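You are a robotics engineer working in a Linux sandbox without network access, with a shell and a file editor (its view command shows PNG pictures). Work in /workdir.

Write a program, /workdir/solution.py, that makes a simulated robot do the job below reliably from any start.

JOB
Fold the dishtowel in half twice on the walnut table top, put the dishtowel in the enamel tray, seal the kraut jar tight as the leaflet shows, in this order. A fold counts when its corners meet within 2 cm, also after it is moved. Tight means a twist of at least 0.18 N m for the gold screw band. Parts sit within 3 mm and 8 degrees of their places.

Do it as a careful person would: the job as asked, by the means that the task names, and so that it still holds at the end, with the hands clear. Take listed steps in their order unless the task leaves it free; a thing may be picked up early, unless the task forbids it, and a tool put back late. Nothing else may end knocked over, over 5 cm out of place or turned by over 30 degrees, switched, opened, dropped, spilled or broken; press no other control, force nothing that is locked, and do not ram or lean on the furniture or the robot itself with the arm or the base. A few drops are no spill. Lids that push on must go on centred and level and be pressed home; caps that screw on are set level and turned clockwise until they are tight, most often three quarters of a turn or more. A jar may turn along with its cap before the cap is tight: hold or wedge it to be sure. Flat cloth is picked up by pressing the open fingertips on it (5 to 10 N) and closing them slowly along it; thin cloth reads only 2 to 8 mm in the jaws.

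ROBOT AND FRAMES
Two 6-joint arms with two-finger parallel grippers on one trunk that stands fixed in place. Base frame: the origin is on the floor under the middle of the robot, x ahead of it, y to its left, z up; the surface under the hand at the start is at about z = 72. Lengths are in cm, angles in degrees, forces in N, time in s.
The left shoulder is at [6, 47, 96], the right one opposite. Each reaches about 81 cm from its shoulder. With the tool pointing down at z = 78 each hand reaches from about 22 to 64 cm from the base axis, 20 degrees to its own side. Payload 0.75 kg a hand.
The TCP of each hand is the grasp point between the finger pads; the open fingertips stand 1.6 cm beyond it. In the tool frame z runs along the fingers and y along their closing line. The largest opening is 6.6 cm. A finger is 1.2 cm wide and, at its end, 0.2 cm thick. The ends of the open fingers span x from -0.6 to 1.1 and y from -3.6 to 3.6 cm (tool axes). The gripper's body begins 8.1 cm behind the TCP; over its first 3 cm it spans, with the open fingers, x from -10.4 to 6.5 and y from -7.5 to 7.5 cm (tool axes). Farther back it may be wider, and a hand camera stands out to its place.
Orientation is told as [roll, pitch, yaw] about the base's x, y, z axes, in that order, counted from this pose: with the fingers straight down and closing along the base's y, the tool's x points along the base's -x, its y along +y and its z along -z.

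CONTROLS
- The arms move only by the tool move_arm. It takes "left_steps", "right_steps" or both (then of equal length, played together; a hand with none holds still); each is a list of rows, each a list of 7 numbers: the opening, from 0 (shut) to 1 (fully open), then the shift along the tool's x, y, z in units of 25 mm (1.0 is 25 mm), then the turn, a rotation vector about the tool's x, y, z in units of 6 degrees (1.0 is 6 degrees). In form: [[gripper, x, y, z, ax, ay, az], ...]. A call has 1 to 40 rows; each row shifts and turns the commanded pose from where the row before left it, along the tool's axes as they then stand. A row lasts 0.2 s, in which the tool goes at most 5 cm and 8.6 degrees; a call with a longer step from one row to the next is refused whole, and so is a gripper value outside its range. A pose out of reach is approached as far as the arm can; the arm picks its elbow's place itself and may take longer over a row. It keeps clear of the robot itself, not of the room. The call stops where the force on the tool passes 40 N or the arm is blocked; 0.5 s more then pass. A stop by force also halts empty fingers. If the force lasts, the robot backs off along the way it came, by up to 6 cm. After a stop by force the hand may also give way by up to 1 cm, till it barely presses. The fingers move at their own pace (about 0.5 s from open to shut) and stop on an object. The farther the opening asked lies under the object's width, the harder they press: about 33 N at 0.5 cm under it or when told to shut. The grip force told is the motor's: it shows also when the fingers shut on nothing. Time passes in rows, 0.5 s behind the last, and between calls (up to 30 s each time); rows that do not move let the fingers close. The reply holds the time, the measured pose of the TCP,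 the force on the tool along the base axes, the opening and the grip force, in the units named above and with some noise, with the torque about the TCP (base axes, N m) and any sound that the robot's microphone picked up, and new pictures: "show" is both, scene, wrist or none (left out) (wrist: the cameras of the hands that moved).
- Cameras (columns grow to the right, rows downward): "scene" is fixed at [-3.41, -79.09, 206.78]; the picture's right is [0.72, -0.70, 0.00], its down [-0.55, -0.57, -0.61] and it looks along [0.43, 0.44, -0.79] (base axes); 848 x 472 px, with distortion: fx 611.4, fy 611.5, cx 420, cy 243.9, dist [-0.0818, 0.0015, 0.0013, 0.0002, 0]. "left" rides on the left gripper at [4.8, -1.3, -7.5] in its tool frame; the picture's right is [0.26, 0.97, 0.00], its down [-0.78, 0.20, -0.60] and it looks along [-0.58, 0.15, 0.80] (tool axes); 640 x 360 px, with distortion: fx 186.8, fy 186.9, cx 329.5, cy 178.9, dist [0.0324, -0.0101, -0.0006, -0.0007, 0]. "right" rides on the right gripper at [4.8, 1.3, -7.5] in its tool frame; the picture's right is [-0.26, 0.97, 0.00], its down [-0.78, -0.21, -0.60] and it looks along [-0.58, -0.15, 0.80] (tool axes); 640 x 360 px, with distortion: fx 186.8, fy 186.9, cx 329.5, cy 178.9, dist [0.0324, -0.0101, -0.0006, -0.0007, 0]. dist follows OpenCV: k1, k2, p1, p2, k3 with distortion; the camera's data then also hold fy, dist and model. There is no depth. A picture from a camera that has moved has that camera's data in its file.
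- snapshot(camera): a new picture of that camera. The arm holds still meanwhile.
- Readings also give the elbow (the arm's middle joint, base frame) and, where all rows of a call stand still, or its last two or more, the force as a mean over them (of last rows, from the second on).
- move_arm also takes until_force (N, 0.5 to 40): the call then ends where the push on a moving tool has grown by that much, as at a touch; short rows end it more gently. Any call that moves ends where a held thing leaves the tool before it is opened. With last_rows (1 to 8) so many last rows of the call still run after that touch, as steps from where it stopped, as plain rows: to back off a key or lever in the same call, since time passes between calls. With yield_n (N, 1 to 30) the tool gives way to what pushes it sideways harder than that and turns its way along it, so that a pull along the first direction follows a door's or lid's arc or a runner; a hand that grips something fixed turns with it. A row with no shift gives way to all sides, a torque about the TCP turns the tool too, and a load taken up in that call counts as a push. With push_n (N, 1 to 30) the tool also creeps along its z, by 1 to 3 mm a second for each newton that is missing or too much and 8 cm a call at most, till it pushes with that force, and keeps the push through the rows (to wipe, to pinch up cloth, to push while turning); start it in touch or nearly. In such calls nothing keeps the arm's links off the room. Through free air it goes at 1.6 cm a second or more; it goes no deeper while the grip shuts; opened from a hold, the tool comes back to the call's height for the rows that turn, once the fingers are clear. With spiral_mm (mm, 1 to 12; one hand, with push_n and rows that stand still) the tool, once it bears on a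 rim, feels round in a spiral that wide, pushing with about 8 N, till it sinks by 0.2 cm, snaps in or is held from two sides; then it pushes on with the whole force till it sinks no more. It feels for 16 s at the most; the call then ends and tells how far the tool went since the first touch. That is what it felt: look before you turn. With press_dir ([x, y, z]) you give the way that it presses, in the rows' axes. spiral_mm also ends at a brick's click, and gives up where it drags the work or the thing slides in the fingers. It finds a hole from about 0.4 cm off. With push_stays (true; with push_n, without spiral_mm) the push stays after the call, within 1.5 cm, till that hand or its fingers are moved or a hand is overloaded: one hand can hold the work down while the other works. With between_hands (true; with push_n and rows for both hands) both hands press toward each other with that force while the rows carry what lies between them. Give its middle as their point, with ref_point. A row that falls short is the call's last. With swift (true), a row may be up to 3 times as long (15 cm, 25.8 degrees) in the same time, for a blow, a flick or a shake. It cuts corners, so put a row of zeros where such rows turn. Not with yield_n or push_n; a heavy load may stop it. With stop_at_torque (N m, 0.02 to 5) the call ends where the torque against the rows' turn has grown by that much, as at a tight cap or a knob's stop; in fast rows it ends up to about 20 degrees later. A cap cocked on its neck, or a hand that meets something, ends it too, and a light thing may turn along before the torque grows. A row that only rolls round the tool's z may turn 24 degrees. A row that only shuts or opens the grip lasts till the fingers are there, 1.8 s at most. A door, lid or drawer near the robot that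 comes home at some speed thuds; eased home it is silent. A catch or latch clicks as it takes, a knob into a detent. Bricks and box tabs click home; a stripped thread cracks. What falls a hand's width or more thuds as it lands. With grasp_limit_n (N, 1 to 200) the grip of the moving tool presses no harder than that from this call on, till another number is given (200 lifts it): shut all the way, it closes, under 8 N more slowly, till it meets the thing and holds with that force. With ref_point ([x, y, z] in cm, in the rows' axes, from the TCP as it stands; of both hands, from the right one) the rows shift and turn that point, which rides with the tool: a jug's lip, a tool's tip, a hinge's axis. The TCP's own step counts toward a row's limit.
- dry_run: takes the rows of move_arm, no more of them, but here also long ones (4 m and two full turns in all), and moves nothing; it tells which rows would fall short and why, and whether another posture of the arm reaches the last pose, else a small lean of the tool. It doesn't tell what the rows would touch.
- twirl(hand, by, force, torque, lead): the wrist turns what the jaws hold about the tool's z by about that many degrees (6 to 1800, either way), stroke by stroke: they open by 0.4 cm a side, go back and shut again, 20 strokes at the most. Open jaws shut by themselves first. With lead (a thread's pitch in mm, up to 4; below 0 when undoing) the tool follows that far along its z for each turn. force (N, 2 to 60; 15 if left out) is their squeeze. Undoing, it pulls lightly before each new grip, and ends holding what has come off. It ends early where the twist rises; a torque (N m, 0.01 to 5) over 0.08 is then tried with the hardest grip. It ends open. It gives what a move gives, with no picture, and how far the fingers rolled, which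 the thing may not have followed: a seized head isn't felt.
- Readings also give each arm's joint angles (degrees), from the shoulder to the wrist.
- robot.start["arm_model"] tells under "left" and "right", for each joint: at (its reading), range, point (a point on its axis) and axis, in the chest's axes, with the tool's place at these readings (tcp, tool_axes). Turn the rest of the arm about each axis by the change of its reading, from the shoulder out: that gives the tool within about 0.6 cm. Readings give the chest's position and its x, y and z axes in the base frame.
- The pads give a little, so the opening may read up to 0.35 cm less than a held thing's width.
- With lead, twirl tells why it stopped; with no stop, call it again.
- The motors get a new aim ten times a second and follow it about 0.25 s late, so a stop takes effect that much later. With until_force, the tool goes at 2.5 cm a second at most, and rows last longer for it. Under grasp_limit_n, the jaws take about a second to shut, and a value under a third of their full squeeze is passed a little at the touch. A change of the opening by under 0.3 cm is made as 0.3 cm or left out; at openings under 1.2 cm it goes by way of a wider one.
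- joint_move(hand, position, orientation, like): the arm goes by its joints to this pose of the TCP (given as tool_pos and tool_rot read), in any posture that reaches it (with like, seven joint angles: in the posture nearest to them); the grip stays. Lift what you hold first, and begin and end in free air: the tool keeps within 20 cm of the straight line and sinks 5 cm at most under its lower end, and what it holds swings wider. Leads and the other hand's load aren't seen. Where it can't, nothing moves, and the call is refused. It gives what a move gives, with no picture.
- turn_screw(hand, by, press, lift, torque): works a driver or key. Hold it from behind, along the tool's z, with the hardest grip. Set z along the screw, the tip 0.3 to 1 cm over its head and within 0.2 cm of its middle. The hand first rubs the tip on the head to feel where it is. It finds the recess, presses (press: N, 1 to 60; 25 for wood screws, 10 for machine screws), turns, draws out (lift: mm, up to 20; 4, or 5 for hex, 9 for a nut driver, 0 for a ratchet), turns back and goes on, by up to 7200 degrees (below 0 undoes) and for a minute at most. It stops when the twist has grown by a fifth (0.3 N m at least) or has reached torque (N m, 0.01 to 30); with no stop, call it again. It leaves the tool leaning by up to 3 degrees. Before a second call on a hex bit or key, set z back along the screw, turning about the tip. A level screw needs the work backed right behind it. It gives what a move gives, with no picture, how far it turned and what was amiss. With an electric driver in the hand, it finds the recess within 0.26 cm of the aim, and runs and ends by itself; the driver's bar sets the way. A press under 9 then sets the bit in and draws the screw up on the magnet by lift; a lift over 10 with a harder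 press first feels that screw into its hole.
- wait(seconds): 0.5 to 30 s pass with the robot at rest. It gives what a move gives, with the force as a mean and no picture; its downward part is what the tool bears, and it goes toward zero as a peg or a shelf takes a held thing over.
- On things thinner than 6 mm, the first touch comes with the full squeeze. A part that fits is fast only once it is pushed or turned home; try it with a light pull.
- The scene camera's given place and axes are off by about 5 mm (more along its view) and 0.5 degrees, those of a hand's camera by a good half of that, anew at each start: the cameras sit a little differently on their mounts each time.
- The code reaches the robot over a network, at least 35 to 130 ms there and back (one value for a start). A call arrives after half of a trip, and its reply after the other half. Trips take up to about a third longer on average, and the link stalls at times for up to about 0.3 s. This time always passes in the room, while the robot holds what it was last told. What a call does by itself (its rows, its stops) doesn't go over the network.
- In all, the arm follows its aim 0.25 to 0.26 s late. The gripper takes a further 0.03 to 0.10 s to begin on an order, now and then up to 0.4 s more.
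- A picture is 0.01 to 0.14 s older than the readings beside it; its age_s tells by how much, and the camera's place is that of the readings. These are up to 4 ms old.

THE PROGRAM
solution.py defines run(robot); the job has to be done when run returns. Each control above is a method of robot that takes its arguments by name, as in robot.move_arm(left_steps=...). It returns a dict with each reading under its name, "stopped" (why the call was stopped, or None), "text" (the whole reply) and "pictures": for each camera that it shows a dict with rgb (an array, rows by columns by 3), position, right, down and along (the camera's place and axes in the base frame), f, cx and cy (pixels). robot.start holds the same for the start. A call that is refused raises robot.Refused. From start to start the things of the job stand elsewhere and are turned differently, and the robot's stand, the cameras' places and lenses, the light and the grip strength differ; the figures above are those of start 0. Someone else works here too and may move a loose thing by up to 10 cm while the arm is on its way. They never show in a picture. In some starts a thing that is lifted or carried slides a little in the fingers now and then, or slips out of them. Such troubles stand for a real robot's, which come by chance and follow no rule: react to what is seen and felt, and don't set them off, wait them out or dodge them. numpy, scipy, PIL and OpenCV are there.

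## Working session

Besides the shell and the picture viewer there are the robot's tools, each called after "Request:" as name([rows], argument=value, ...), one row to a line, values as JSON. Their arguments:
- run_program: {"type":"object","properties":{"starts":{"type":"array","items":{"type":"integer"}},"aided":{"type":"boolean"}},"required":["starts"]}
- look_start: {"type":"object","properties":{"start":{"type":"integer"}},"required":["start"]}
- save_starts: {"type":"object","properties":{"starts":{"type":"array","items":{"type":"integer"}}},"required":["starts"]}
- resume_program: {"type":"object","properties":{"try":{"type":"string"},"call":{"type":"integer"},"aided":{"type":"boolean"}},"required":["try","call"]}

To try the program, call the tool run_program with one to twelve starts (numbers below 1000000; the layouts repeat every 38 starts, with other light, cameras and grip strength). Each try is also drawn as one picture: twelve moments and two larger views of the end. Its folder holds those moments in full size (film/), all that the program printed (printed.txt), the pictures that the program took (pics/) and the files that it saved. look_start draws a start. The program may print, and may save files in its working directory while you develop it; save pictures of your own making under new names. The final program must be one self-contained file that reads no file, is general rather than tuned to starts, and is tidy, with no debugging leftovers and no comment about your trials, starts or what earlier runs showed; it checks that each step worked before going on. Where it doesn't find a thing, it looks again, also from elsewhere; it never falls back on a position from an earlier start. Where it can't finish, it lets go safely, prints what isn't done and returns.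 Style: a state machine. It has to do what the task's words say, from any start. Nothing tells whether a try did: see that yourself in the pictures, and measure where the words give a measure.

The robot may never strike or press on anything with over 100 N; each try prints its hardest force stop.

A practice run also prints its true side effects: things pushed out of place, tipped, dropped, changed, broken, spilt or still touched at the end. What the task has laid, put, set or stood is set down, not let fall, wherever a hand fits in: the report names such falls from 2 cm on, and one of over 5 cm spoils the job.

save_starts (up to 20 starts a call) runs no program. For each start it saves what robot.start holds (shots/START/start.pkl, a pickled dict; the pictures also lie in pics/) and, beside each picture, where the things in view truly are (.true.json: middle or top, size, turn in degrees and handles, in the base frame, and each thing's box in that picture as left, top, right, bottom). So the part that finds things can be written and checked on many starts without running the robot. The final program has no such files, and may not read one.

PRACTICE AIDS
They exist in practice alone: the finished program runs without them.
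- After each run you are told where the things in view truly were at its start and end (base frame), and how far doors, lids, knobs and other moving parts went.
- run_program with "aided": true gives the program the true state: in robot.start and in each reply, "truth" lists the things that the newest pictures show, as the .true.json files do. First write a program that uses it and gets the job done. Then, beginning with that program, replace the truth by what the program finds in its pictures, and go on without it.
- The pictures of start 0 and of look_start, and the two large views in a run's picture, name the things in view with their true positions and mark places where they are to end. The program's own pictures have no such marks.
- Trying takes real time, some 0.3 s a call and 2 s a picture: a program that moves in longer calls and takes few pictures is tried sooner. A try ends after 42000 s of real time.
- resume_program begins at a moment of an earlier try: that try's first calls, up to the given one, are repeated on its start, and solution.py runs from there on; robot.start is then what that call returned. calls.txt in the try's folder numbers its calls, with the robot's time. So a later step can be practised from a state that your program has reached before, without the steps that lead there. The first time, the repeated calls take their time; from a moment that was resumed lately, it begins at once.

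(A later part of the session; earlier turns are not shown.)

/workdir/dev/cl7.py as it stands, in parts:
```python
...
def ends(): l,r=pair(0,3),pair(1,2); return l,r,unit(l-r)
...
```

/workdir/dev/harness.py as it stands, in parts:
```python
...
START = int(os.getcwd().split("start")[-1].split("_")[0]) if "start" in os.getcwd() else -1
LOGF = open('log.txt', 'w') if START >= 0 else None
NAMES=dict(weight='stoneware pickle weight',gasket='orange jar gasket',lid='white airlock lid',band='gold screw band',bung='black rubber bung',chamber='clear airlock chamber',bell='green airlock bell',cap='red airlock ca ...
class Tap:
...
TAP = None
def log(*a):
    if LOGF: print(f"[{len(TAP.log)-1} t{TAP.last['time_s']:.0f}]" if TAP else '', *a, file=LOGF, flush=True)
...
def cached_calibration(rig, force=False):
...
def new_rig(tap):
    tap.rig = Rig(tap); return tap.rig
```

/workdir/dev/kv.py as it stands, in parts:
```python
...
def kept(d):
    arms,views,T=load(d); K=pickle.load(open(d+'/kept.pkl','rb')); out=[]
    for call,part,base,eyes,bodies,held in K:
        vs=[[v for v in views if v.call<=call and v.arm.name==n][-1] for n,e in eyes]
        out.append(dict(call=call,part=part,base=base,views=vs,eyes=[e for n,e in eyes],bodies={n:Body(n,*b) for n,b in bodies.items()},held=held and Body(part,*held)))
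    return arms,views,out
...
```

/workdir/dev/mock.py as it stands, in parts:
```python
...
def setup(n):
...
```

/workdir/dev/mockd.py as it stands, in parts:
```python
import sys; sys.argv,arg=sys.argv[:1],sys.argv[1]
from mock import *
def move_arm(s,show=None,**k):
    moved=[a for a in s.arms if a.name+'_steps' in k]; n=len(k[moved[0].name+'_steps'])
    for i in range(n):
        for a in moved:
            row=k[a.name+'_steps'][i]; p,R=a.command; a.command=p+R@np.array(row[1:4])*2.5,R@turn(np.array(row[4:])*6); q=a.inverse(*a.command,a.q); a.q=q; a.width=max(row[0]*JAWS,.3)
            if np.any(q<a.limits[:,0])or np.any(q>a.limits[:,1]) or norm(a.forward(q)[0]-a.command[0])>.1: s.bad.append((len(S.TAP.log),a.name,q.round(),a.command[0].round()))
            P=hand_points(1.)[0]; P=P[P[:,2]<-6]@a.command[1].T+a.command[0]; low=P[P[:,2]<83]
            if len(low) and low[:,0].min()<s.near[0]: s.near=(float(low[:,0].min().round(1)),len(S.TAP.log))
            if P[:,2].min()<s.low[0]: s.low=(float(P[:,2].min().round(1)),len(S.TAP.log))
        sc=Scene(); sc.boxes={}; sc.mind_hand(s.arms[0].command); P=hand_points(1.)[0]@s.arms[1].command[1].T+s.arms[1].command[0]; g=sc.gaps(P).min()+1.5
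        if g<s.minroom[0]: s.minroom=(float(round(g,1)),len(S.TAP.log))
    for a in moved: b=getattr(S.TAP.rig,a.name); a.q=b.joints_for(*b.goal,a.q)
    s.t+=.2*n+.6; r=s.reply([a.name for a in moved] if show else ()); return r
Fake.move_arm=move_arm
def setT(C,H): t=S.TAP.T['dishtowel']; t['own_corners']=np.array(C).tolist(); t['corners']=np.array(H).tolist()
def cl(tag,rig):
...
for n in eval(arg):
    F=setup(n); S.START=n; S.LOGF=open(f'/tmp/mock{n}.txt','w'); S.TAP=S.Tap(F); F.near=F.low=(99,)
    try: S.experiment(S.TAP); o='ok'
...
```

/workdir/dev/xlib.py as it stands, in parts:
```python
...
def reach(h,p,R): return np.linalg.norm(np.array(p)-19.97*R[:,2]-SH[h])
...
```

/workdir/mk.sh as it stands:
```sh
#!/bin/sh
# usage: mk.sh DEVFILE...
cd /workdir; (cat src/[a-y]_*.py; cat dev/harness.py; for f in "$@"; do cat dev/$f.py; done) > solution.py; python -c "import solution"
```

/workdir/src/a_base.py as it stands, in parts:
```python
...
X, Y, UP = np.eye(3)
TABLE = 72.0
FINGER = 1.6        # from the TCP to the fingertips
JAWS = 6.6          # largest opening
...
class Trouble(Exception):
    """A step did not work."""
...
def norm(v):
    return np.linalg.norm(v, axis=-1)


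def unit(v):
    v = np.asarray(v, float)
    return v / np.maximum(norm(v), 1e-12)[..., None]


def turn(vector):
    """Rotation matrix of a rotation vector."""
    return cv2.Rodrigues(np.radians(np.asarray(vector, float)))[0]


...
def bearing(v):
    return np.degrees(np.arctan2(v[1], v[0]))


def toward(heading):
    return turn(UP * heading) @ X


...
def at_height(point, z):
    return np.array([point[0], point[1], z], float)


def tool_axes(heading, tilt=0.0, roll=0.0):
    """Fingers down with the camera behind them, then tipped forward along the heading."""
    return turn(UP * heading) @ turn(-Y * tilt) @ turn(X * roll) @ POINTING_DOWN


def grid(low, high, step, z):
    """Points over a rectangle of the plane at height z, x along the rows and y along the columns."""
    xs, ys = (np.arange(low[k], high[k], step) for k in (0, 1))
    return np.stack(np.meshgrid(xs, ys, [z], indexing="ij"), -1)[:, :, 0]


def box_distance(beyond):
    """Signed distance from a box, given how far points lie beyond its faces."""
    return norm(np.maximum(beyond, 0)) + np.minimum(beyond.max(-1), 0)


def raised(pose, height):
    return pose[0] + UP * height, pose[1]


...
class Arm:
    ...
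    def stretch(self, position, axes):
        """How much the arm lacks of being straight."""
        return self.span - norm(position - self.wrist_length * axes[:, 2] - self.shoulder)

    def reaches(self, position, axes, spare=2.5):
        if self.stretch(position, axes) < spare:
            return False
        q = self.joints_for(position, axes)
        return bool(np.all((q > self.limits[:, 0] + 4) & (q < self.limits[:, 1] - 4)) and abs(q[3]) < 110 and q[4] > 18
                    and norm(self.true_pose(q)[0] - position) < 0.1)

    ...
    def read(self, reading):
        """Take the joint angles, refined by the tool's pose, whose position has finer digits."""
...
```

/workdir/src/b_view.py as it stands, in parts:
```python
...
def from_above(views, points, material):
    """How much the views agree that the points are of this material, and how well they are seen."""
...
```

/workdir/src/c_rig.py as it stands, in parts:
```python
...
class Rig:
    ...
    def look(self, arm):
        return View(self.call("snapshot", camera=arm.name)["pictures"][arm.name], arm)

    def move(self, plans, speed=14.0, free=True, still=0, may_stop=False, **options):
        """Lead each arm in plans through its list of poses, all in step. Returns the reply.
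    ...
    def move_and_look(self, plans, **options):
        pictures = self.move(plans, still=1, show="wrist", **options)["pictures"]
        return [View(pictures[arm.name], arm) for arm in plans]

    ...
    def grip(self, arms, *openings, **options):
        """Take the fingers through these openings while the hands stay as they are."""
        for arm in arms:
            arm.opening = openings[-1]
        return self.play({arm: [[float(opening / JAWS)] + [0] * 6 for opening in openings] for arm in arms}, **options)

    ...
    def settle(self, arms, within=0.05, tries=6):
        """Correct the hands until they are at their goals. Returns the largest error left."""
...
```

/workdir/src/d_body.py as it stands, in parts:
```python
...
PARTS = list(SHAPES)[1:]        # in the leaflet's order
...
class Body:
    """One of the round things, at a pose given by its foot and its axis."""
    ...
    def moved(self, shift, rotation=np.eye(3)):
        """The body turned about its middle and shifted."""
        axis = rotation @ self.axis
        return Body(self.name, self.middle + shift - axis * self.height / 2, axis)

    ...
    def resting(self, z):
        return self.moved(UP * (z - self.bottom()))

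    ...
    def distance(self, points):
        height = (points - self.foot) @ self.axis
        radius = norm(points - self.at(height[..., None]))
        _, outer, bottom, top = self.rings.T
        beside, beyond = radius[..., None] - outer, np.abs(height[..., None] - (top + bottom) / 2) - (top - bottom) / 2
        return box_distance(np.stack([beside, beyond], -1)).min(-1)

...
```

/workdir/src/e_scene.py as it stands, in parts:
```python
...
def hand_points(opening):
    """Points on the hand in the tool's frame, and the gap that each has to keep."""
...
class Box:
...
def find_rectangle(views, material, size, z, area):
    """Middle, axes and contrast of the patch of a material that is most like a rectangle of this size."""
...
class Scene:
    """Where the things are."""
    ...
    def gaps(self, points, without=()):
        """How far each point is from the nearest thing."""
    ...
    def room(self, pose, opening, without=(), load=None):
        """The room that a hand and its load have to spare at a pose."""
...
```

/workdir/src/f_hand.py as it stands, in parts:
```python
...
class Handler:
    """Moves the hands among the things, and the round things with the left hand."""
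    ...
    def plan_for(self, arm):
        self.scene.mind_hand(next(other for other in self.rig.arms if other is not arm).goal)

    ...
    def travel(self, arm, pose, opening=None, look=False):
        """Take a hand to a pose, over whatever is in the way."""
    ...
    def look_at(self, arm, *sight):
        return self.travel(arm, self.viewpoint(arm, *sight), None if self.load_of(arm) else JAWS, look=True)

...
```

View /workdir/v/a.png

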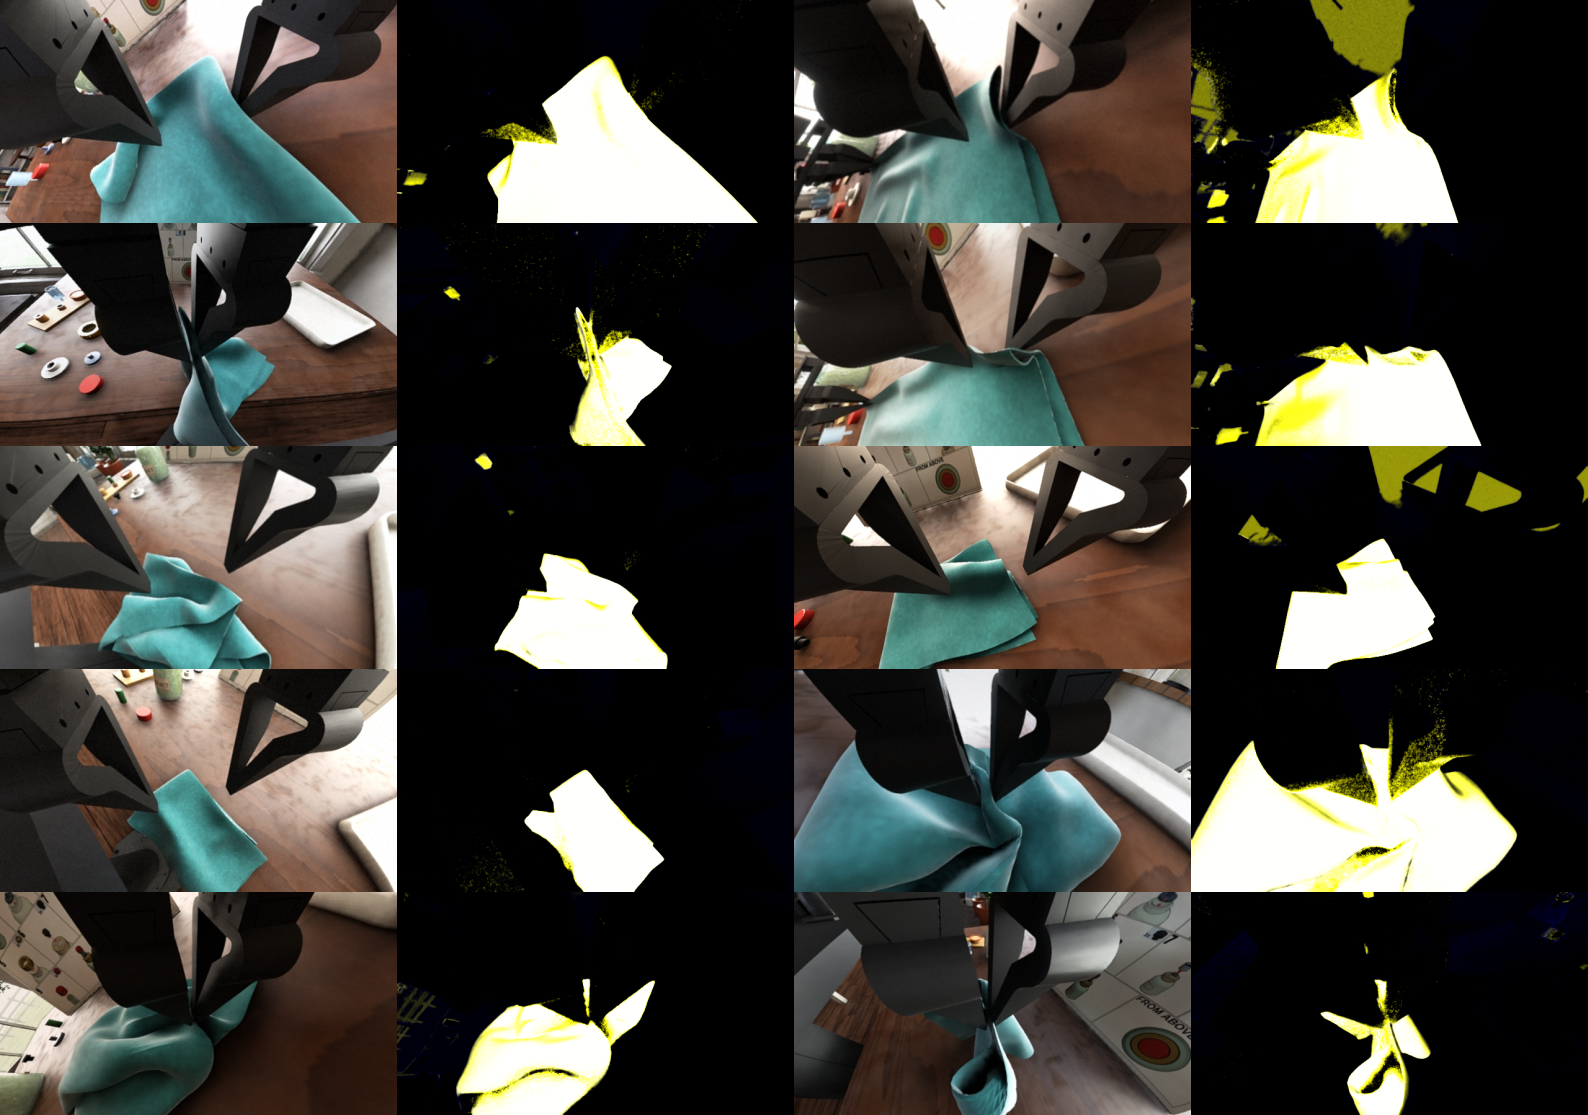

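```bash
cd /workdir
cat > src/h_towel.py <<'E'


# ---------------------------------------------------------------- the towel

LENGTH, WIDTH = 40.2, 29.8      # of the open towel
BREADTH = 14.5                  # of the strip that the first fold makes
PINCH = 5.0                     # from the ends of the first crease to the hands that hold it
DEPTH = 2.4                     # how far a finger reaches under an edge
INSET = 8.0                     # from the corners to where the strip's end is held
TRAIL = 33.5                    # from the hand that drags the strip to its other end
SLIDE_ROLL, SLIDE_OPENING, LAND_ROLL, PITCH, POWER = 33, 4.0, 35, 0, 1.2


def level(v):
    return np.asarray(v, float) * (1, 1, 0)


def above(point, height):
    return at_height(point, TABLE + height)


def tip_way(point, heading, roll=0.0, tilt=0.0, opening=0.0):
    """The pose, and the opening, at which the lower fingertip is at a point."""
    axes = tool_axes(heading, 0, roll) @ turn(-Y * tilt)
    tip = axes @ (0, -np.sign(roll) * opening / 2, FINGER) - UP * max(0.6 * axes[2, 0], -1.1 * axes[2, 0])
    return point - tip, axes, opening


def eased(arm, way):
    """A pose turned about its fingertips as little as brings it within reach."""
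    tip = way[0] + FINGER * way[1][:, 2]
    for lean in range(0, 31, 3):
        axes = turn(np.cross(unit(level(tip - arm.shoulder)), UP) * lean) @ way[1]
        if arm.stretch(tip - FINGER * axes[:, 2], axes) > 3.2:
            break
    return tip - FINGER * axes[:, 2], axes, *way[2:]


def pressing(way, force):
    return *way, -UP * force


def towel_edge(views, start, end, reach=3.0, height=0.2):
    """Point and direction of the towel's outline near a stretch that has the towel on its left."""
    steps = np.arange(-reach - 0.6, reach + 0.6, 0.1)
    points = np.linspace(above(start, height), above(end, height), 24)[:, None] + steps[:, None] * unit(np.cross(end - start, UP))
    towel, seen = from_above(views, points, "towel")
    signs = (2 * towel - 1) * (seen > 0.02)
    last = np.clip(np.cumsum(signs, 1).argmax(1), 5, len(steps) - 7)
    around = np.take_along_axis(signs, last[:, None] + np.arange(-5, 7), 1)
    points = points[np.arange(len(points)), last][(around[:, :6].mean(1) > 0.4) & (around[:, 6:].mean(1) < -0.4)]
    if len(points) < 6:
        raise Trouble("an edge of the towel is not where it should be")
    a, b = points[np.array(np.triu_indices(len(points), 3))]
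    misses = np.abs(np.sum((points - a[:, None]) * unit(np.cross(b - a, UP))[:, None], -1))
    points = points[misses[np.minimum(misses, 0.4).sum(1).argmin()] < 0.4]
    along = np.linalg.svd(points - points.mean(0))[2][0]
    return level(points.mean(0)), unit(level(along)) * np.sign(along @ (end - start))


def crossing(first, second):
    return first[0] + first[1] * np.cross(second[0] - first[0], second[1])[2] / np.cross(first[1], second[1])[2]


class Patch:
    """A rectangle on the table. Its length runs along its heading; the towel's open edge is on its left."""

    def __init__(self, middle, heading, length, breadth):
        self.middle, self.heading, self.length, self.breadth = level(middle), heading, length, breadth
        self.along, self.across = toward(heading), toward(heading + 90)

    def at(self, along, across=0.0):
        return self.middle + along * self.along + across * self.across

    def corners(self):
        return [self.at(a * self.length / 2, b * self.breadth / 2) for a, b in ((-1, -1), (1, -1), (1, 1), (-1, 1))]

    def points(self):
        spread = grid((-0.5, -0.5), (0.51, 0.51), 1 / 12, 0).reshape(-1, 3) * (self.length, self.breadth, 0)
        return above(self.middle, 0.7) + spread @ turn(UP * self.heading).T

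    def fitted(self, views, reach=3.0, heights=(0.2,) * 4):
        """The rectangle nearest to the towel's outline."""
        corners = self.corners()
        edges = [towel_edge(views, 0.92 * a + 0.08 * b, 0.08 * a + 0.92 * b, reach, height)
                 for a, b, height in zip(corners, np.roll(corners, -1, 0), heights)]
        a, b, c, d = (crossing(edges[k - 1], edges[k]) for k in range(4))
        along = unit(b - a + c - d)
        return Patch((a + b + c + d) / 4, bearing(along), norm(b - a + c - d) / 2, np.cross(along, d - a + c - b)[2] / 2)


class Folder:
    """Folds the towel twice and lays it in the tray.

    Both hands pinch up the towel's middle line and lay the doubled sheet down as a strip. The right
    hand slides a finger round to the strip's end and turns that end over onto the other. It then
    takes the second crease, so that the packet hangs, and lays it in the tray.
    """

    def __init__(self, handler):
        self.handler, self.rig, self.scene = handler, handler.rig, handler.scene
        self.left, self.right = self.rig.arms
        self.patch = None       # the towel, strip or packet, as it lies

    def clearance(self, patch):
        """How far a patch is from the nearest thing, or from overhanging the table."""
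        points = patch.points()
        hands = [name for name in self.scene.boxes if name.startswith("hand")]
        return min(self.scene.gaps(points, hands).min(), points[:, 0].min() - self.scene.near_edge + 0.5)

    def fits(self, arm, way):
        return arm.stretch(*way[:2]) > 3 and self.scene.room(way[:2], way[2]) >= 0 and arm.reaches(*way[:2])

    def park(self, arm):
        side = np.sign(arm.shoulder[1])
        self.handler.travel(arm, (np.array([33, 30 * side, 95.0]), tool_axes(-45 * side, 10)), JAWS)

    def look_down(self, arm, spot, distance=24, steep=10, heading=None):
        return self.handler.look_at(arm, above(spot, 0), distance, steep, bearing(spot - arm.shoulder) if heading is None else heading)

    def upright_way(self, arm, point, heading, opening, ways=()):
        """The pose with both fingertips at a point that is tipped no more than reach and room ask."""
        for tilt in (*range(0, 44, 3), -4, -8):
            if self.fits(arm, tip_way(above(point, 0.3), heading, 0, tilt, opening)):
                return tilt
        return None

    def find(self, views):
        middle, axes, contrast = find_rectangle(views, "towel", (WIDTH, LENGTH), TABLE, ((14, -50), (82, 45)))
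        if contrast < 0.5:
            raise Trouble("the towel is not to be seen lying open")
        self.patch = Patch(middle, bearing(axes[:, 1]), LENGTH, WIDTH).fitted(views)

    # The first fold

    def holds(self, patch, offset=0.0):
        """For each hand its point on a line along the patch, and its heading."""
        return {arm: (patch.at(side * (LENGTH / 2 - PINCH), offset), patch.heading - 90 - 90 * side)
                for arm, side in ((self.left, 1), (self.right, -1))}

    def pinch(self):
        """Pinch up the towel's middle line near both its ends. Returns how each hand is tipped."""
        rig, tilts = self.rig, {}
        for arm in rig.arms:
            self.handler.plan_for(arm)
            point, heading = self.holds(self.patch)[arm]
            tilts[arm] = self.upright_way(arm, point, heading, 6.0)
            if tilts[arm] is None:
                raise Trouble("there is no room to pinch the towel")

        def way(arm, height, opening=6.0):
            point, heading = self.holds(self.patch)[arm]
            return eased(arm, tip_way(above(point, height), heading, 0, tilts[arm], opening))

        for arm in rig.arms:
            self.handler.travel(arm, way(arm, 14)[:2], 6.0)
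        self.patch = self.patch.fitted([rig.look(arm) for arm in rig.arms])
        note(self, 'flat') #DEV
        rig.move({arm: [way(arm, 6), way(arm, 3)] for arm in rig.arms}, still=1)
        rig.settle(rig.arms, 0.2, 2)
        empty = rig.arms
        for force in (13, 18, 22):
            rig.move({arm: [way(arm, 0.2), pressing(way(arm, 0.2), force)] for arm in empty}, speed=5, free=False, still=1, may_stop=True)
            rig.grip(empty, 4.5, 3, 1.5, 0, 0, grasp_limit_n=200)
            if rig.stopped:
                rig.grip(empty, 0, 0)
            rig.move({arm: [way(arm, 0.2, 0), way(arm, 1.4, 0)] for arm in empty}, speed=6, free=False, still=1, may_stop=True)
            empty = [arm for arm in rig.arms if arm.width < 0.1]
            if not empty:
                return tilts
            rig.grip(empty, 6.0, 6.0)
        raise Trouble("the towel does not come up in the fingers")

    def end_way(self, strip, inset, opening, tilt=0.0):
        """The right hand with a finger under the strip's right end, this far from the corners."""
        point = strip.at(DEPTH - LENGTH / 2, BREADTH / 2 - inset)
        return tip_way(above(point, 0.4), strip.heading - 90, SLIDE_ROLL, tilt, opening)

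    def landing_way(self, end, heading, roll):
        return tip_way(above(end - DEPTH * toward(heading), 1.0), heading - 90, -roll, PITCH)

    def landing_roll(self, end, heading):
        """How far the right hand can roll over where it lays one end of the strip on the other."""
        return next((roll for roll in range(LAND_ROLL, 0, -3) if self.right.stretch(*self.landing_way(end, heading, roll)[:2]) > 3.5), -20)

    def second_place(self, strip):
        """Cost and place for the strip's left end during the second fold: near the right hand, off the tray."""
        options = []
        for drag in range(2, 26, 2):
            end = strip.at(LENGTH / 2 - drag)
            gap = self.scene.boxes["tray"].distance(Patch(end - 20 * strip.along, strip.heading, 1, BREADTH).points()).min()
            if gap < 1:
                break
            options.append((LAND_ROLL - self.landing_roll(end, strip.heading) + 6 * (gap < 6) + 0.1 * drag, end))
        return min(options, key=lambda option: option[0], default=(99, None))

    def strip_place(self):
        """Where the first fold is best laid."""
        options = []
        for x, y, heading in itertools.product(np.arange(0, 13, 2), np.arange(-6, 6.1, 1), (82, 90, 98)):
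            strip = Patch((max(35.5, self.scene.near_edge + 8.5) + x, self.patch.middle[1] + y, 0), heading, LENGTH + 1.4, BREADTH + 1)
            if (gap := self.clearance(strip)) > 0.4:
                cost = 8 * max(2.5 - gap, 0) + 0.3 * x + 0.5 * abs(y) + 0.2 * abs(heading - 90)
                options.append((cost + self.second_place(strip)[0], strip))
        for _, strip in sorted(options, key=lambda option: option[0]):
            if all(self.fits(self.right, self.end_way(strip, inset, SLIDE_OPENING)) for inset in (INSET, BREADTH - 1)):
                return strip
        return None

    def lay_strip(self, strip, tilts):
        """Lift the pinched line till the sheet hangs doubled, and lay the sheet down away from the robot."""
        rig, start, hang = self.rig, self.patch, WIDTH / 2 - 2

        def stage(middle, heading, height, roll=0.0):
            line = Patch(middle, heading, 0, 0)
            return {arm: eased(arm, tip_way(above(point + 0.35 * unit(point - line.middle), height), facing,
                                            roll * np.sign(arm.shoulder[1]), tilts[arm]))
                    for arm, (point, facing) in self.holds(line).items()}

        def play(stages, **options):
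            rig.move({arm: [step[arm] for step in stages] for arm in rig.arms}, free=False, **options)

        last = strip.at(0, 1.7 - BREADTH / 2)
        first = last + (hang + 4) * strip.across
        play([stage(start.middle, start.heading, height) for height in (4, hang / 2, hang + 2)], speed=9)
        play([stage(start.middle + (first - start.middle) * share, start.heading + (strip.heading - start.heading) * share,
                    hang + 4 - 2 * (share == 1), -10 * share) for share in (0.2, 0.7, 1)], speed=10, still=3)
        play([stage(last + back * strip.across, strip.heading, height, roll) for back, height, roll
              in ((hang + 4, hang + 1.2, -10), (hang + 1, hang - 1.8, -10), (hang - 3, hang - 4.5, 0), (2, 3, 0), (0, 0.8, 0))], speed=8)
        self.patch = Patch(strip.middle, strip.heading, LENGTH, BREADTH)

    def fold_once(self):
        strip = self.strip_place()
        if not strip:
            raise Trouble("there is no room to lay the first fold")
        log('strip', strip.middle, strip.heading, self.clearance(strip), self.second_place(strip)) #DEV
        self.lay_strip(strip, self.pinch())
        views = [self.rig.look(arm) for arm in self.rig.arms]
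        note(self, 'laid') #DEV

    # The second fold

    def pin(self):
        """The left hand lets go of the crease and holds the strip down near its middle."""
        rig, arm, strip = self.rig, self.left, self.patch
        rig.grip([arm], 1.5, 3)
        rig.move({arm: [raised(arm.goal, 1.5), eased(arm, raised(arm.goal, 4)), eased(arm, (*raised(arm.goal, 8), JAWS))]}, speed=10)
        self.handler.plan_for(arm)
        for along in range(-4, 15, 2):
            point = strip.at(along, 0.5)
            tilt = next((tilt for tilt in range(6, 40, 4) if self.fits(arm, tip_way(above(point, 0.3), strip.heading - 180, 0, tilt, JAWS))), None)
            if tilt:
                ways = [eased(arm, tip_way(above(point, height), strip.heading - 180, 0, tilt, JAWS)) for height in (8, 3, 0.3)]
                log('pin', along, tilt) #DEV
                view, = rig.move_and_look({arm: ways[:1]})
                rig.move({arm: ways[1:] + [pressing(ways[2], 8)]}, speed=6, free=False, may_stop=True)
                return ways
        raise Trouble("there is no room to hold the strip down")

    def right_end(self, views):
        """The corner at the strip's right end."""
        strip = self.patch
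        corner = strip.at(-LENGTH / 2, BREADTH / 2)
        return crossing(towel_edge(views, corner + 9 * strip.along, corner + strip.along),
                        towel_edge(views, corner - 0.5 * strip.across, corner - 4.5 * strip.across))

    def take_end(self):
        """Slide the finger that is under the crease round to the middle of the strip's end, and grip there."""
        rig, arm = self.rig, self.right
        pin = self.pin()
        note(self, 'pinned') #DEV
        strip = self.patch
        start = level(arm.goal[0] + FINGER * arm.goal[1][:, 2])
        bend = strip.at(DEPTH - LENGTH / 2, (start - strip.middle) @ strip.across)
        end = strip.at(DEPTH - LENGTH / 2, BREADTH / 2 - INSET)

        def way(point, swung, opening=SLIDE_OPENING):
            return tip_way(above(point, 0.4), strip.heading - swung, SLIDE_ROLL, 0, opening)

        rig.move({arm: [way(start, 0, 0)]}, speed=8, free=False)
        rig.move({arm: [way(start, 0)]}, speed=6, free=False, still=2, may_stop=True)
        rig.move({arm: [way(bend + (end - bend) * share, swung) for swung, share in ((15, 0), (35, 0), (55, 0.03), (72, 0.12), (85, 0.4))]},
                 speed=8, free=False)
        view, = rig.move_and_look({arm: [way(end, 90)]}, speed=5, free=False)
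        note(self, 'slid', [view]) #DEV
        corner = self.right_end([view])
        corner = true_right(self, corner) #DEV
        rig.move({arm: [self.end_way(strip, INSET, SLIDE_OPENING * share, PITCH) for share in (1, 0.66, 0.33, 0)]},
                 speed=3, free=False, still=3, may_stop=True)
        if rig.stopped:
            rig.grip([arm], 0, 0)
        self.inset, self.depth = (corner - end) @ strip.across, (end - corner) @ strip.along - 0.6
        log('grip', self.inset, self.depth, arm.width) #DEV
        rig.move({self.left: [pin[2], pin[1], pin[0]]}, speed=10, free=False)
        note(self, 'gripped', rig.look(arm)) #DEV
        if arm.width < 0.15:
            raise Trouble("the strip's end is not in the fingers")

    def left_end(self, views, guess):
        """The corner at the strip's left end, and the strip's heading."""
        corner = guess.at(0, BREADTH / 2)
        side = towel_edge(views, corner - 1.5 * guess.along, corner - 13 * guess.along, 4)
        return crossing(side, towel_edge(views, corner - 12 * guess.across, corner - 1.5 * guess.across, 5)), bearing(-side[1])

    def turn_over(self):
        """Drag the strip toward the right hand, then lay the held end on the other."""
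        rig, arm, strip = self.rig, self.right, self.patch
        start, end = level(arm.goal[0] + FINGER * arm.goal[1][:, 2]), self.second_place(strip)[1]
        far = start + strip.along * ((end - start) @ strip.along - TRAIL)
        self.park(self.left)
        rig.move({arm: [tip_way(above(point, height), strip.heading - 90, roll, PITCH) for point, height, roll
                        in ((start + 2 * strip.along, 6, 30), ((start + far) / 2 + 2 * strip.along, 12, 28), (far, 15, 25))]},
                 speed=10, free=False)
        views = [self.look_down(self.left, end - 2 * strip.along + 3 * strip.across, 22, 30, -70)]
        note(self, 'dragged', views) #DEV
        corner, heading = self.left_end(views, Patch(end, strip.heading, 0, 0))
        corner = true_left(self, corner, heading) #DEV
        self.park(self.left)
        target = corner - 0.65 * toward(heading) - self.inset * toward(heading + 90)
        heading = bearing(target - far)
        along, flap = toward(heading), LENGTH / 2 - self.depth - 1
        target -= self.depth * along
        roll = self.landing_roll(target + DEPTH * along, heading)
        log('landing', target, heading, roll) #DEV

        def way(share):
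            point = above(target - along * flap * (1 - share), 1.0 + (flap - 0.6) * (1 - share ** POWER) ** (1 / POWER))
            rolls = np.linspace(min(LAND_ROLL, 75 * share), min(roll, 75 * share), 8)
            return next((way for r in rolls if arm.stretch(*(way := tip_way(point, heading - 90, -r, PITCH))[:2]) > 3.5), way)

        rig.move({arm: [tip_way(above(target - along * (flap + 7), flap + 0.8), heading - 90, 15, PITCH)] + [way(share) for share in (0, 0.15, 0.3, 0.45)]},
                 speed=9, free=False)
        note(self, 'falling', rig.look(arm)) #DEV
        rig.move({arm: [way(share) for share in (0.6, 0.75, 0.87, 0.95, 1)]}, speed=7, free=False, still=1)
        note(self, 'landed', rig.look(arm)) #DEV
        rig.move({arm: [eased(arm, tip_way(above(target + along * out, height), heading - 90, -roll * share, PITCH, opening))
                        for out, height, share, opening in ((0, 1, 1, 1.2), (0, 1, 1, 2.5), (self.depth + 0.7, 1.2, 1, 2.5), (self.depth + 1, 7, 0.5, JAWS))]},
                 speed=5, free=False)
        self.patch = Patch(corner - 10 * along - toward(heading + 90) * BREADTH / 2, heading, 20, BREADTH)

    def inspect_packet(self, floor=0.0):
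        packet = self.patch
        views = [self.look_down(self.right, packet.at(-3, 2), 22)]
        corner = packet.at(packet.length / 2, BREADTH / 2)
        views += [self.look_down(self.right, corner, 14, 35, packet.heading - spin) for spin in (90, 130)]
        note(self, 'packet', views) #DEV
        self.patch = packet.fitted(views, 3, np.add((1, 0.3, 0.3, 1.2), floor))
        note(self, 'fitted') #DEV

    def fold_again(self):
        self.take_end()
        self.turn_over()
        self.inspect_packet()

    # Into the tray

    def scoop_way(self, packet, depth, height=0.1, opening=6.0):
        """The right hand with a finger this far under the second crease."""
        return tip_way(above(packet.at(depth - packet.length / 2), height), packet.heading - 90, 32, 0, opening)

    def make_way(self):
        """Slide the packet off the tray if a finger cannot get under its crease."""
        rig, arm, packet = self.rig, self.right, self.patch
        self.handler.plan_for(arm)
        shift = next((shift for shift in range(12) if self.fits(arm, self.scoop_way(packet, shift - 1.8, 0.2))), None)
        if shift is None:
            raise Trouble("there is no room to take the packet")
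        if shift:
            log('shove', shift) #DEV
            ways = [eased(arm, tip_way(above(packet.at(along), height), packet.heading - 90, 0, 0, 5.0))
                    for along, height in ((-1, 7), (-1, 0.5), (shift, 0.5), (shift, 7))]
            self.handler.travel(arm, ways[0][:2], 5.0)
            rig.move({arm: [ways[1], pressing(ways[1], 7), pressing(ways[2], 7), ways[2], ways[3]]}, speed=5, free=False)
            self.patch = Patch(packet.at(shift + 1), packet.heading, packet.length, packet.breadth)
            self.inspect_packet()

    def tray_ways(self):
        """Poses that lay the hanging packet along the tray, from first to last."""
        tray, hang = self.scene.boxes["tray"], self.patch.length - DEPTH
        nearer = -tray.axes[:, 0] * np.sign(tray.axes[0, 0])
        for roll, back in itertools.product((25, 32, 15, 38, 5), (nearer, -nearer)):
            end = tray.middle + back * (self.patch.length / 2 - DEPTH - 0.7)
            ways = [eased(self.right, tip_way(above(end + back * out, height), bearing(back) + 90, roll * share, 0, opening))
                    for out, height, share, opening in (
                        (-hang - 3, hang + 5, 0.2, 0), (-hang - 2, hang + 2.5, 0.2, 0), (0.7 - hang, hang - 0.3, 0.4, 0),
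                        (3.5 - hang, hang - 3, 0.6, 0), (-2.5, 4.7, 1, 0), (0, 1.5, 1, 0),
                        (0, 1.3, 1, 1.5), (0, 1.3, 1, 3.5), (2.3, 2.2, 1, 3.5), (3.2, 7, 0.5, JAWS))]
            if all(self.fits(self.right, way) for way in ways[:1] + ways[5:]):
                return ways, Patch(tray.middle - 0.7 * back, bearing(-back), self.patch.length, BREADTH)
        raise Trouble("there is no way to lay the packet in the tray")

    def carry(self):
        rig, arm = self.rig, self.right
        self.make_way()
        packet, (ways, laid) = self.patch, self.tray_ways()
        self.handler.travel(arm, self.scoop_way(packet, -1.8, 3)[:2], 6.0)
        rig.settle([arm], 0.2, 2)
        rig.move({arm: [self.scoop_way(packet, -1.8), self.scoop_way(packet, DEPTH + 0.2)]}, speed=4, free=False, still=1, may_stop=True)
        note(self, 'scooped', rig.look(arm)) #DEV
        rig.move({arm: [self.scoop_way(packet, DEPTH + 0.2, 0.3, opening) for opening in (4.8, 3.6, 2.4, 1.2, 0)]},
                 speed=2, free=False, still=3, may_stop=True)
        if rig.stopped:
            rig.grip([arm], 0, 0)
        note(self, 'taken', rig.look(arm)) #DEV
        hang = packet.length - DEPTH
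        rig.move({arm: [eased(arm, tip_way(above(packet.at(DEPTH + on - packet.length / 2), height), packet.heading - 90, roll))
                        for on, height, roll in ((0.7, 3.5, 20), (3, 0.55 * hang, 5), (0.6 * hang, hang + 3, 0), (0.6 * hang, hang + 5, 0))]},
                 speed=10, free=False)
        rig.move({arm: ways[:1]}, speed=9, free=False, still=5)
        note(self, 'hanging', rig.look(arm)) #DEV
        rig.move({arm: ways[1:6]}, speed=8, free=False, still=1)
        note(self, 'down', rig.look(arm)) #DEV
        rig.move({arm: ways[6:]}, speed=6, free=False)
        self.patch = laid
        self.inspect_packet(0.4)
E
cat > dev/t1.py <<'E'
def corners(): return np.array(TAP.T['dishtowel']['own_corners'])
def spread():
    C=corners(); return np.round([norm(C[i]-C[j]) for i,j in((0,3),(1,2),(0,1),(3,2),(0,2),(1,3))],1)
def note(f,tag,views=None):
    p=f.patch; C=corners(); H=np.array(TAP.T['dishtowel']['corners']); m=(C[0]+C[3])/2
    TAP.kept.append((len(TAP.log)-1,tag,(p.middle,p.heading,p.length,p.breadth),C,H))
    if tag=='flat': return log(tag,'err',(p.middle-C.mean(0))[:2],round(p.heading-bearing(C[0]-C[1]+C[3]-C[2]),1),round(p.length,1),round(p.breadth,1))
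    if tag=='fitted': return log(tag,p.middle[:2],round(p.heading),round(p.length,1),round(p.breadth,1),'corners at',np.array([(C.mean(0)-p.middle)@p.along,(C.mean(0)-p.middle)@p.across]),H.tolist())
    if tag in('laid','pinned','slid','gripped'): return log(tag,spread()[:2],' '.join(f"c{i}({(C[i]-p.middle)@p.along:+.1f},{(C[i]-p.middle)@p.across:+.1f},{C[i,2]-72:.1f})" for i in(0,3,2,1)))
    log(tag,'REL',' '.join(f"c{i}({(C[i]-m)@p.along:+.1f},{(C[i]-m)@p.across:+.1f})" for i in(0,3,2,1)),'max',spread().max(),'z',(C[[0,3,2,1],2]-72).round(1).tolist(),'top',TAP.T['dishtowel']['top_z'],'m',m[:2].round(1).tolist(),'w',TAP.rig.right.width)
def true_right(f,c):
    C=corners(); p=f.patch; t=level(C[1]+C[2])/2-.6*p.along; log('right corner err',round((c-t)@p.along,2),round((c-t)@p.across,2)); return t
def true_left(f,c,hd):
    C=corners(); t=level(C[0]+C[3])/2+.65*toward(hd); log('left corner err',round((c-t)@toward(hd),2),round((c-t)@toward(hd+90),2),'heading',round(hd,1)); return t
def true_scene(scene):
    T=TAP.T; scene.near_edge=T[NAMES['table']]['top'][0]-34.5
    for k in ['jar']+PARTS:
        if t:=T.get(NAMES[k]):
            b=Body(k,np.zeros(3),turn(UP*t['yaw']*1.7)@turn(X*t['tilt']*(t['tilt']>5))@UP); scene.bodies[k]=b.moved(np.array(t['centre'])-b.middle).resting(t['foot_top_z'][0] if t['tilt']<30 else 72)
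    if t:=T.get(NAMES['board']): scene.boxes['board']=Box(at_height(t.get('centre',t.get('top')),72),(19.4,8.4,2),turn(UP*(t['yaw']+90)))
def tolerant(name,fallback):
    real=getattr(Folder,name)
    def f(s,*a):
        try: return real(s,*a)
        except Trouble as e: log('PERCEPTION',name,e); return fallback(s,*a)
    setattr(Folder,name,f)
tolerant('right_end',lambda s,v:np.zeros(3)); tolerant('left_end',lambda s,v,g:(np.zeros(3),g.heading))
#     slide roll, opening, land roll, pitch, inset, depth
PLAN={0:(33,4,35,0,8,2.4),2:(45,6.5,35,0,8,2.4),3:(33,4,35,0,8,2.4),4:(42,4,35,0,8,2.4),5:(33,6.5,35,12,8,2.4),6:(33,4,12,0,8,2.4),7:(33,4,35,0,7,2.9),8:(45,4,22,0,8,2.9),11:(42,6.5,35,0,9,2.4),13:(33,4,35,0,9,2.9),14:(42,4,35,12,8,2.4),44:(33,4,22,0,7,2.4)}
def experiment(tap):
    global SLIDE_ROLL,SLIDE_OPENING,LAND_ROLL,PITCH,INSET,DEPTH
    if START in PLAN: SLIDE_ROLL,SLIDE_OPENING,LAND_ROLL,PITCH,INSET,DEPTH=PLAN[START]; log(PLAN[START])
    rig=new_rig(tap); scene,_=cached_calibration(rig); true_scene(scene); h=Handler(rig,scene); f=Folder(h); tap.f=f
    C=corners(); f.patch=Patch(C.mean(0),bearing(C[0]-C[1]+C[3]-C[2]),LENGTH,WIDTH)
    for k,b in list(scene.bodies.items()):
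        if box_distance(np.abs([(b.middle-f.patch.middle)@f.patch.along,(b.middle-f.patch.middle)@f.patch.across])-[20.1,14.9])<b.radius-.3: log('on towel',k); del scene.bodies[k]
    for a in rig.arms: f.park(a)
    f.fold_once(); f.fold_again(); f.carry()
E
cat > dev/mockt.py <<'E'
import sys; sys.argv,arg=sys.argv[:1],sys.argv[1]
from mock import *
exec(open('/workdir/dev/mockd.py').read().split('from mock import *')[1].split('def setT')[0].replace("        sc=Scene()","            if s.scene:\n                rm=s.scene.gaps(hand_points(round(a.width,1))[0]@a.command[1].T+a.command[0],[k for k in s.scene.boxes if k[:4]=='hand']).min()\n                if rm<s.things[0]: s.things=(float(round(rm,1)),len(S.TAP.log),a.name[0])\n        sc=Scene()"))
S.note=lambda f,tag,v=None:S.log(tag)
S.true_right=lambda f,c:c; S.true_left=lambda f,c,h:c
Patch.fitted=lambda s,*a:s
Folder.right_end=lambda s,v:s.patch.at(-20.7,BREADTH/2); Folder.left_end=lambda s,v,g:(g.at(0,BREADTH/2),g.heading)
if len(sys.orig_argv)>3: S.PLAN={}
D=S.SLIDE_ROLL,S.SLIDE_OPENING,S.LAND_ROLL,S.PITCH,S.INSET,S.DEPTH
for n in eval(arg):
    S.SLIDE_ROLL,S.SLIDE_OPENING,S.LAND_ROLL,S.PITCH,S.INSET,S.DEPTH=D
    F=setup(n%38); S.START=n; S.LOGF=open(f'/tmp/mock{n}.txt','w'); S.TAP=S.Tap(F); F.near=F.low=F.things=(99,); t0=time.time()
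    try: S.experiment(S.TAP); o='ok'
    except Exception as e: S.log(traceback.format_exc()); o=repr(e)[:60]
    S.LOGF.close(); L=open(f'/tmp/mock{n}.txt').read(); g=lambda k:' '.join(l.split(k,1)[1].strip()[:m] for l in L.split('\n') if '] '+k in l for m in [{'strip':28}.get(k,99)])
    print(n,o,'t%.0f cpu%.0f'%(F.t,time.time()-t0),'gap',F.minroom,'near',F.near[0],'things',F.things,'bad',len(F.bad),F.bad[:1] or '','|',g('strip'),'| pin',g('pin '),'| roll',g('landing').split(' ')[-1],'| shove',g('shove'),g('on towel'),flush=True)
E
./mk.sh t1; cd dev; OMP_NUM_THREADS=1 python3 mockt.py "range(0,19)" d > /tmp/o1 2>&1 & cd /workdir/dev; OMP_NUM_THREADS=1 python3 mockt.py "range(19,38)" d > /tmp/o2 2>&1; wait; cat /tmp/o1 /tmp/o2 | cut -c1-250
```

```text
0 UnboundLocalError("cannot access local variable 'way' where  t66 cpu2 gap (2.8, 19) near 30.9 things (1.5, 20, 'r') bad 0  | [40.   -7.78  0.  ] 90 3.25  | pin 0 38 | roll 35 | shove  
1 UnboundLocalError("cannot access local variable 'way' where  t67 cpu1 gap (2.7, 19) near 30.0 things (0.8, 22, 'r') bad 0  | [40.   -8.78  0.  ] 82 0.430 | pin 0 38 | roll 35 | shove  chamber
2 UnboundLocalError("cannot access local variable 'way' where  t65 cpu2 gap (2.7, 19) near 26.5 things (1.0, 24, 'r') bad 0  | [35.5  -9.05  0.  ] 90 3.372 | pin 0 38 | roll 35 | shove  
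3 UnboundLocalError("cannot access local variable 'way' where  t64 cpu2 gap (2.7, 19) near 26.7 things (0.9, 24, 'r') bad 1 [(20, 'right', array([ 37.,  72.,  36.,  20.,  99., -54.]), array([ 42., -11.,  74.]))] | [35.5   4.23  0.  ] 90 3.032 | pin 0
4 UnboundLocalError("cannot access local variable 'way' where  t65 cpu2 gap (2.7, 19) near 26.6 things (1.2, 24, 'r') bad 0  | [35.5  -1.77  0.  ] 90 3.698 | pin 0 38 | roll 26 | shove  
5 UnboundLocalError("cannot access local variable 'way' where  t65 cpu2 gap (2.7, 19) near 26.6 things (0.9, 24, 'r') bad 0  | [35.5  -0.88  0.  ] 90 2.680 | pin 0 38 | roll 23 | shove  
6 UnboundLocalError("cannot access local variable 'way' where  t66 cpu2 gap (2.7, 19) near 26.5 things (1.0, 24, 'r') bad 0  | [35.5  -5.62  0.  ] 90 3.750 | pin 0 38 | roll 35 | shove  
7 UnboundLocalError("cannot access local variable 'way' where  t63 cpu2 gap (2.7, 19) near 27.3 things (0.1, 24, 'r') bad 6 [(20, 'right', array([ 35.,  78.,  23.,  13., 105., -62.]), array([ 46., -14.,  74.]))] | [37.5   0.52  0.  ] 98 2.887 | pin 0
8 UnboundLocalError("cannot access local variable 'way' where  t66 cpu1 gap (2.7, 19) near 26.5 things (1.7, 8, 'l') bad 0  | [ 35.5  -11.67   0.  ] 90 2. | pin 0 38 | roll 35 | shove  
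9 UnboundLocalError("cannot access local variable 'way' where  t66 cpu3 gap (2.7, 19) near 26.6 things (1.0, 24, 'r') bad 0  | [35.5  -4.77  0.  ] 90 3.750 | pin 0 38 | roll 35 | shove  bung
10 Trouble('there is no room to pinch the towel') t5 cpu1 gap (9,) near 99 things (12.0, 1, 'l') bad 0  | [ 35.5  -10.78   0.  ] 90 2. | pin  | roll  | shove  
11 UnboundLocalError("cannot access local variable 'way' where  t64 cpu1 gap (2.7, 19) near 25.2 things (0.9, 24, 'r') bad 0  | [35.5  -8.78  0.  ] 98 3.391 | pin 0 38 | roll 32 | shove  
12 UnboundLocalError("cannot access local variable 'way' where  t59 cpu1 gap (2.7, 19) near 25.3 things (0.3, 24, 'r') bad 50 [(20, 'right', array([ 42.,  71.,  34.,  11.,  91., -57.]), array([44., -8., 74.]))] | [35.5   6.22  0.  ] 98 2.159 | pin 0 
13 Trouble('there is no room to lay the first fold') t6 cpu0 gap (9,) near 99 things (12.0, 1, 'l') bad 0  |  | pin  | roll  | shove  
14 UnboundLocalError("cannot access local variable 'way' where  t65 cpu1 gap (2.7, 19) near 26.6 things (1.5, 22, 'r') bad 0  | [35.5 -2.2  0. ] 90 2.978975 | pin 0 38 | roll 26 | shove  
15 Trouble('there is no room to lay the first fold') t5 cpu0 gap (9,) near 99 things (12.0, 1, 'l') bad 0  |  | pin  | roll  | shove  
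16 UnboundLocalError("cannot access local variable 'way' where  t65 cpu2 gap (2.7, 19) near 26.6 things (1.0, 24, 'r') bad 0  | [35.5 -1.1  0. ] 90 2.521446 | pin 0 38 | roll 23 | shove  
17 UnboundLocalError("cannot access local variable 'way' where  t66 cpu2 gap (2.7, 19) near 26.6 things (0.8, 24, 'r') bad 0  | [35.5 -1.6  0. ] 90 2.920000 | pin 0 38 | roll 26 | shove  
18 UnboundLocalError("cannot access local variable 'way' where  t67 cpu2 gap (2.2, 19) near 31.0 things (0.7, 20, 'r') bad 1 [(20, 'right', array([ 30.,  75.,  30.,  17., 104., -60.]), array([ 46., -17.,  74.]))] | [40.  -1.5  0. ] 90 3.176976 | pin 
19 UnboundLocalError("cannot access local variable 'way' where  t64 cpu2 gap (2.7, 19) near 26.7 things (0.9, 24, 'r') bad 0  | [35.5   3.23  0.  ] 90 0.700 | pin 0 38 | roll 11 | shove  
20 UnboundLocalError("cannot access local variable 'way' where  t64 cpu2 gap (2.7, 19) near 26.7 things (1.0, 24, 'r') bad 57 [(20, 'right', array([ 40.,  74.,  30.,  18.,  98., -50.]), array([42., -8., 74.]))] | [35.5   7.22  0.  ] 90 0.869 | pin 0 
21 UnboundLocalError("cannot access local variable 'way' where  t63 cpu1 gap (2.7, 19) near 27.0 things (0.2, 24, 'r') bad 0  | [37.5  -1.35  0.  ] 90 0.921 | pin 0 38 | roll 17 | shove  
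22 UnboundLocalError("cannot access local variable 'way' where  t66 cpu2 gap (2.7, 19) near 31.0 things (0.5, 24, 'r') bad 0  | [40.   -4.78  0.  ] 90 3.25  | pin 0 38 | roll 20 | shove  bung
23 UnboundLocalError("cannot access local variable 'way' where  t64 cpu2 gap (2.7, 19) near 26.6 things (0.9, 24, 'r') bad 0  | [35.5  -0.18  0.  ] 90 2.325 | pin 0 38 | roll 23 | shove  
24 UnboundLocalError("cannot access local variable 'way' where  t65 cpu2 gap (2.7, 19) near 31.0 things (0.9, 24, 'r') bad 1 [(20, 'right', array([ 31.,  77.,  26.,  17., 106., -58.]), array([ 46., -16.,  74.]))] | [40.   -0.77  0.  ] 90 3.25  | pin 
25 UnboundLocalError("cannot access local variable 'way' where  t66 cpu2 gap (2.7, 19) near 25.5 things (0.5, 20, 'r') bad 0  | [35.5  -5.68  0.  ] 82 0.930 | pin 0 38 | roll 35 | shove  
26 UnboundLocalError("cannot access local variable 'way' where  t66 cpu2 gap (2.7, 19) near 27.5 things (1.3, 8, 'l') bad 0  | [37.5  -7.78  0.  ] 82 0.460 | pin 0 38 | roll 35 | shove  
27 UnboundLocalError("cannot access local variable 'way' where  t66 cpu2 gap (2.7, 19) near 26.5 things (3.1, 8, 'l') bad 0  | [35.5  -9.78  0.  ] 90 3.750 | pin 0 38 | roll 35 | shove  
28 UnboundLocalError("cannot access local variable 'way' where  t66 cpu2 gap (2.8, 19) near 30.9 things (-0.4, 8, 'l') bad 0  | [40.   -7.78  0.  ] 90 3.25  | pin 0 38 | roll 35 | shove  
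29 UnboundLocalError("cannot access local variable 'way' where  t60 cpu2 gap (2.3, 19) near 31.9 things (0.6, 24, 'r') bad 18 [(20, 'right', array([ 37.,  71.,  32.,   6.,  81., -46.]), array([ 51., -10.,  74.]))] | [47.5   6.22  0.  ] 82 2.105 | pin
30 UnboundLocalError("cannot access local variable 'way' where  t64 cpu1 gap (2.7, 19) near 26.7 things (0.1, 24, 'r') bad 0  | [35.5   2.23  0.  ] 90 0.657 | pin 0 38 | roll 8 | shove  
31 Trouble('there is no room to lay the first fold') t5 cpu0 gap (9,) near 99 things (12.0, 1, 'l') bad 0  |  | pin  | roll  | shove  bell
32 UnboundLocalError("cannot access local variable 'way' where  t66 cpu1 gap (2.7, 19) near 26.5 things (1.2, 22, 'r') bad 0  | [ 35.5  -11.78   0.  ] 90 2. | pin 0 38 | roll 35 | shove  bung
33 UnboundLocalError("cannot access local variable 'way' where  t66 cpu2 gap (2.7, 19) near 26.6 things (0.8, 9, 'l') bad 0  | [35.5  -4.53  0.  ] 90 3.750 | pin 0 38 | roll 35 | shove  
34 Trouble('there is no room to lay the first fold') t6 cpu0 gap (9,) near 99 things (12.0, 1, 'l') bad 0  |  | pin  | roll  | shove  
35 UnboundLocalError("cannot access local variable 'way' where  t65 cpu2 gap (2.8, 19) near 27.1 things (0.8, 24, 'r') bad 0  | [ 37.5 -10.4   0. ] 98 1.963 | pin 0 38 | roll 32 | shove  
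36 UnboundLocalError("cannot access local variable 'way' where  t65 cpu3 gap (2.7, 19) near 26.6 things (2.3, 22, 'r') bad 0  | [35.5 -3.7  0. ] 90 3.750000 | pin 0 38 | roll 32 | shove  
37 UnboundLocalError("cannot access local variable 'way' where  t60 cpu2 gap (2.8, 19) near 29.3 things (0.1, 24, 'r') bad 16 [(20, 'right', array([ 40.,  76.,  23.,   8.,  94., -59.]), array([48., -9., 74.]))] | [39.5   5.22  0.  ] 98 1.532 | pin 0 
```

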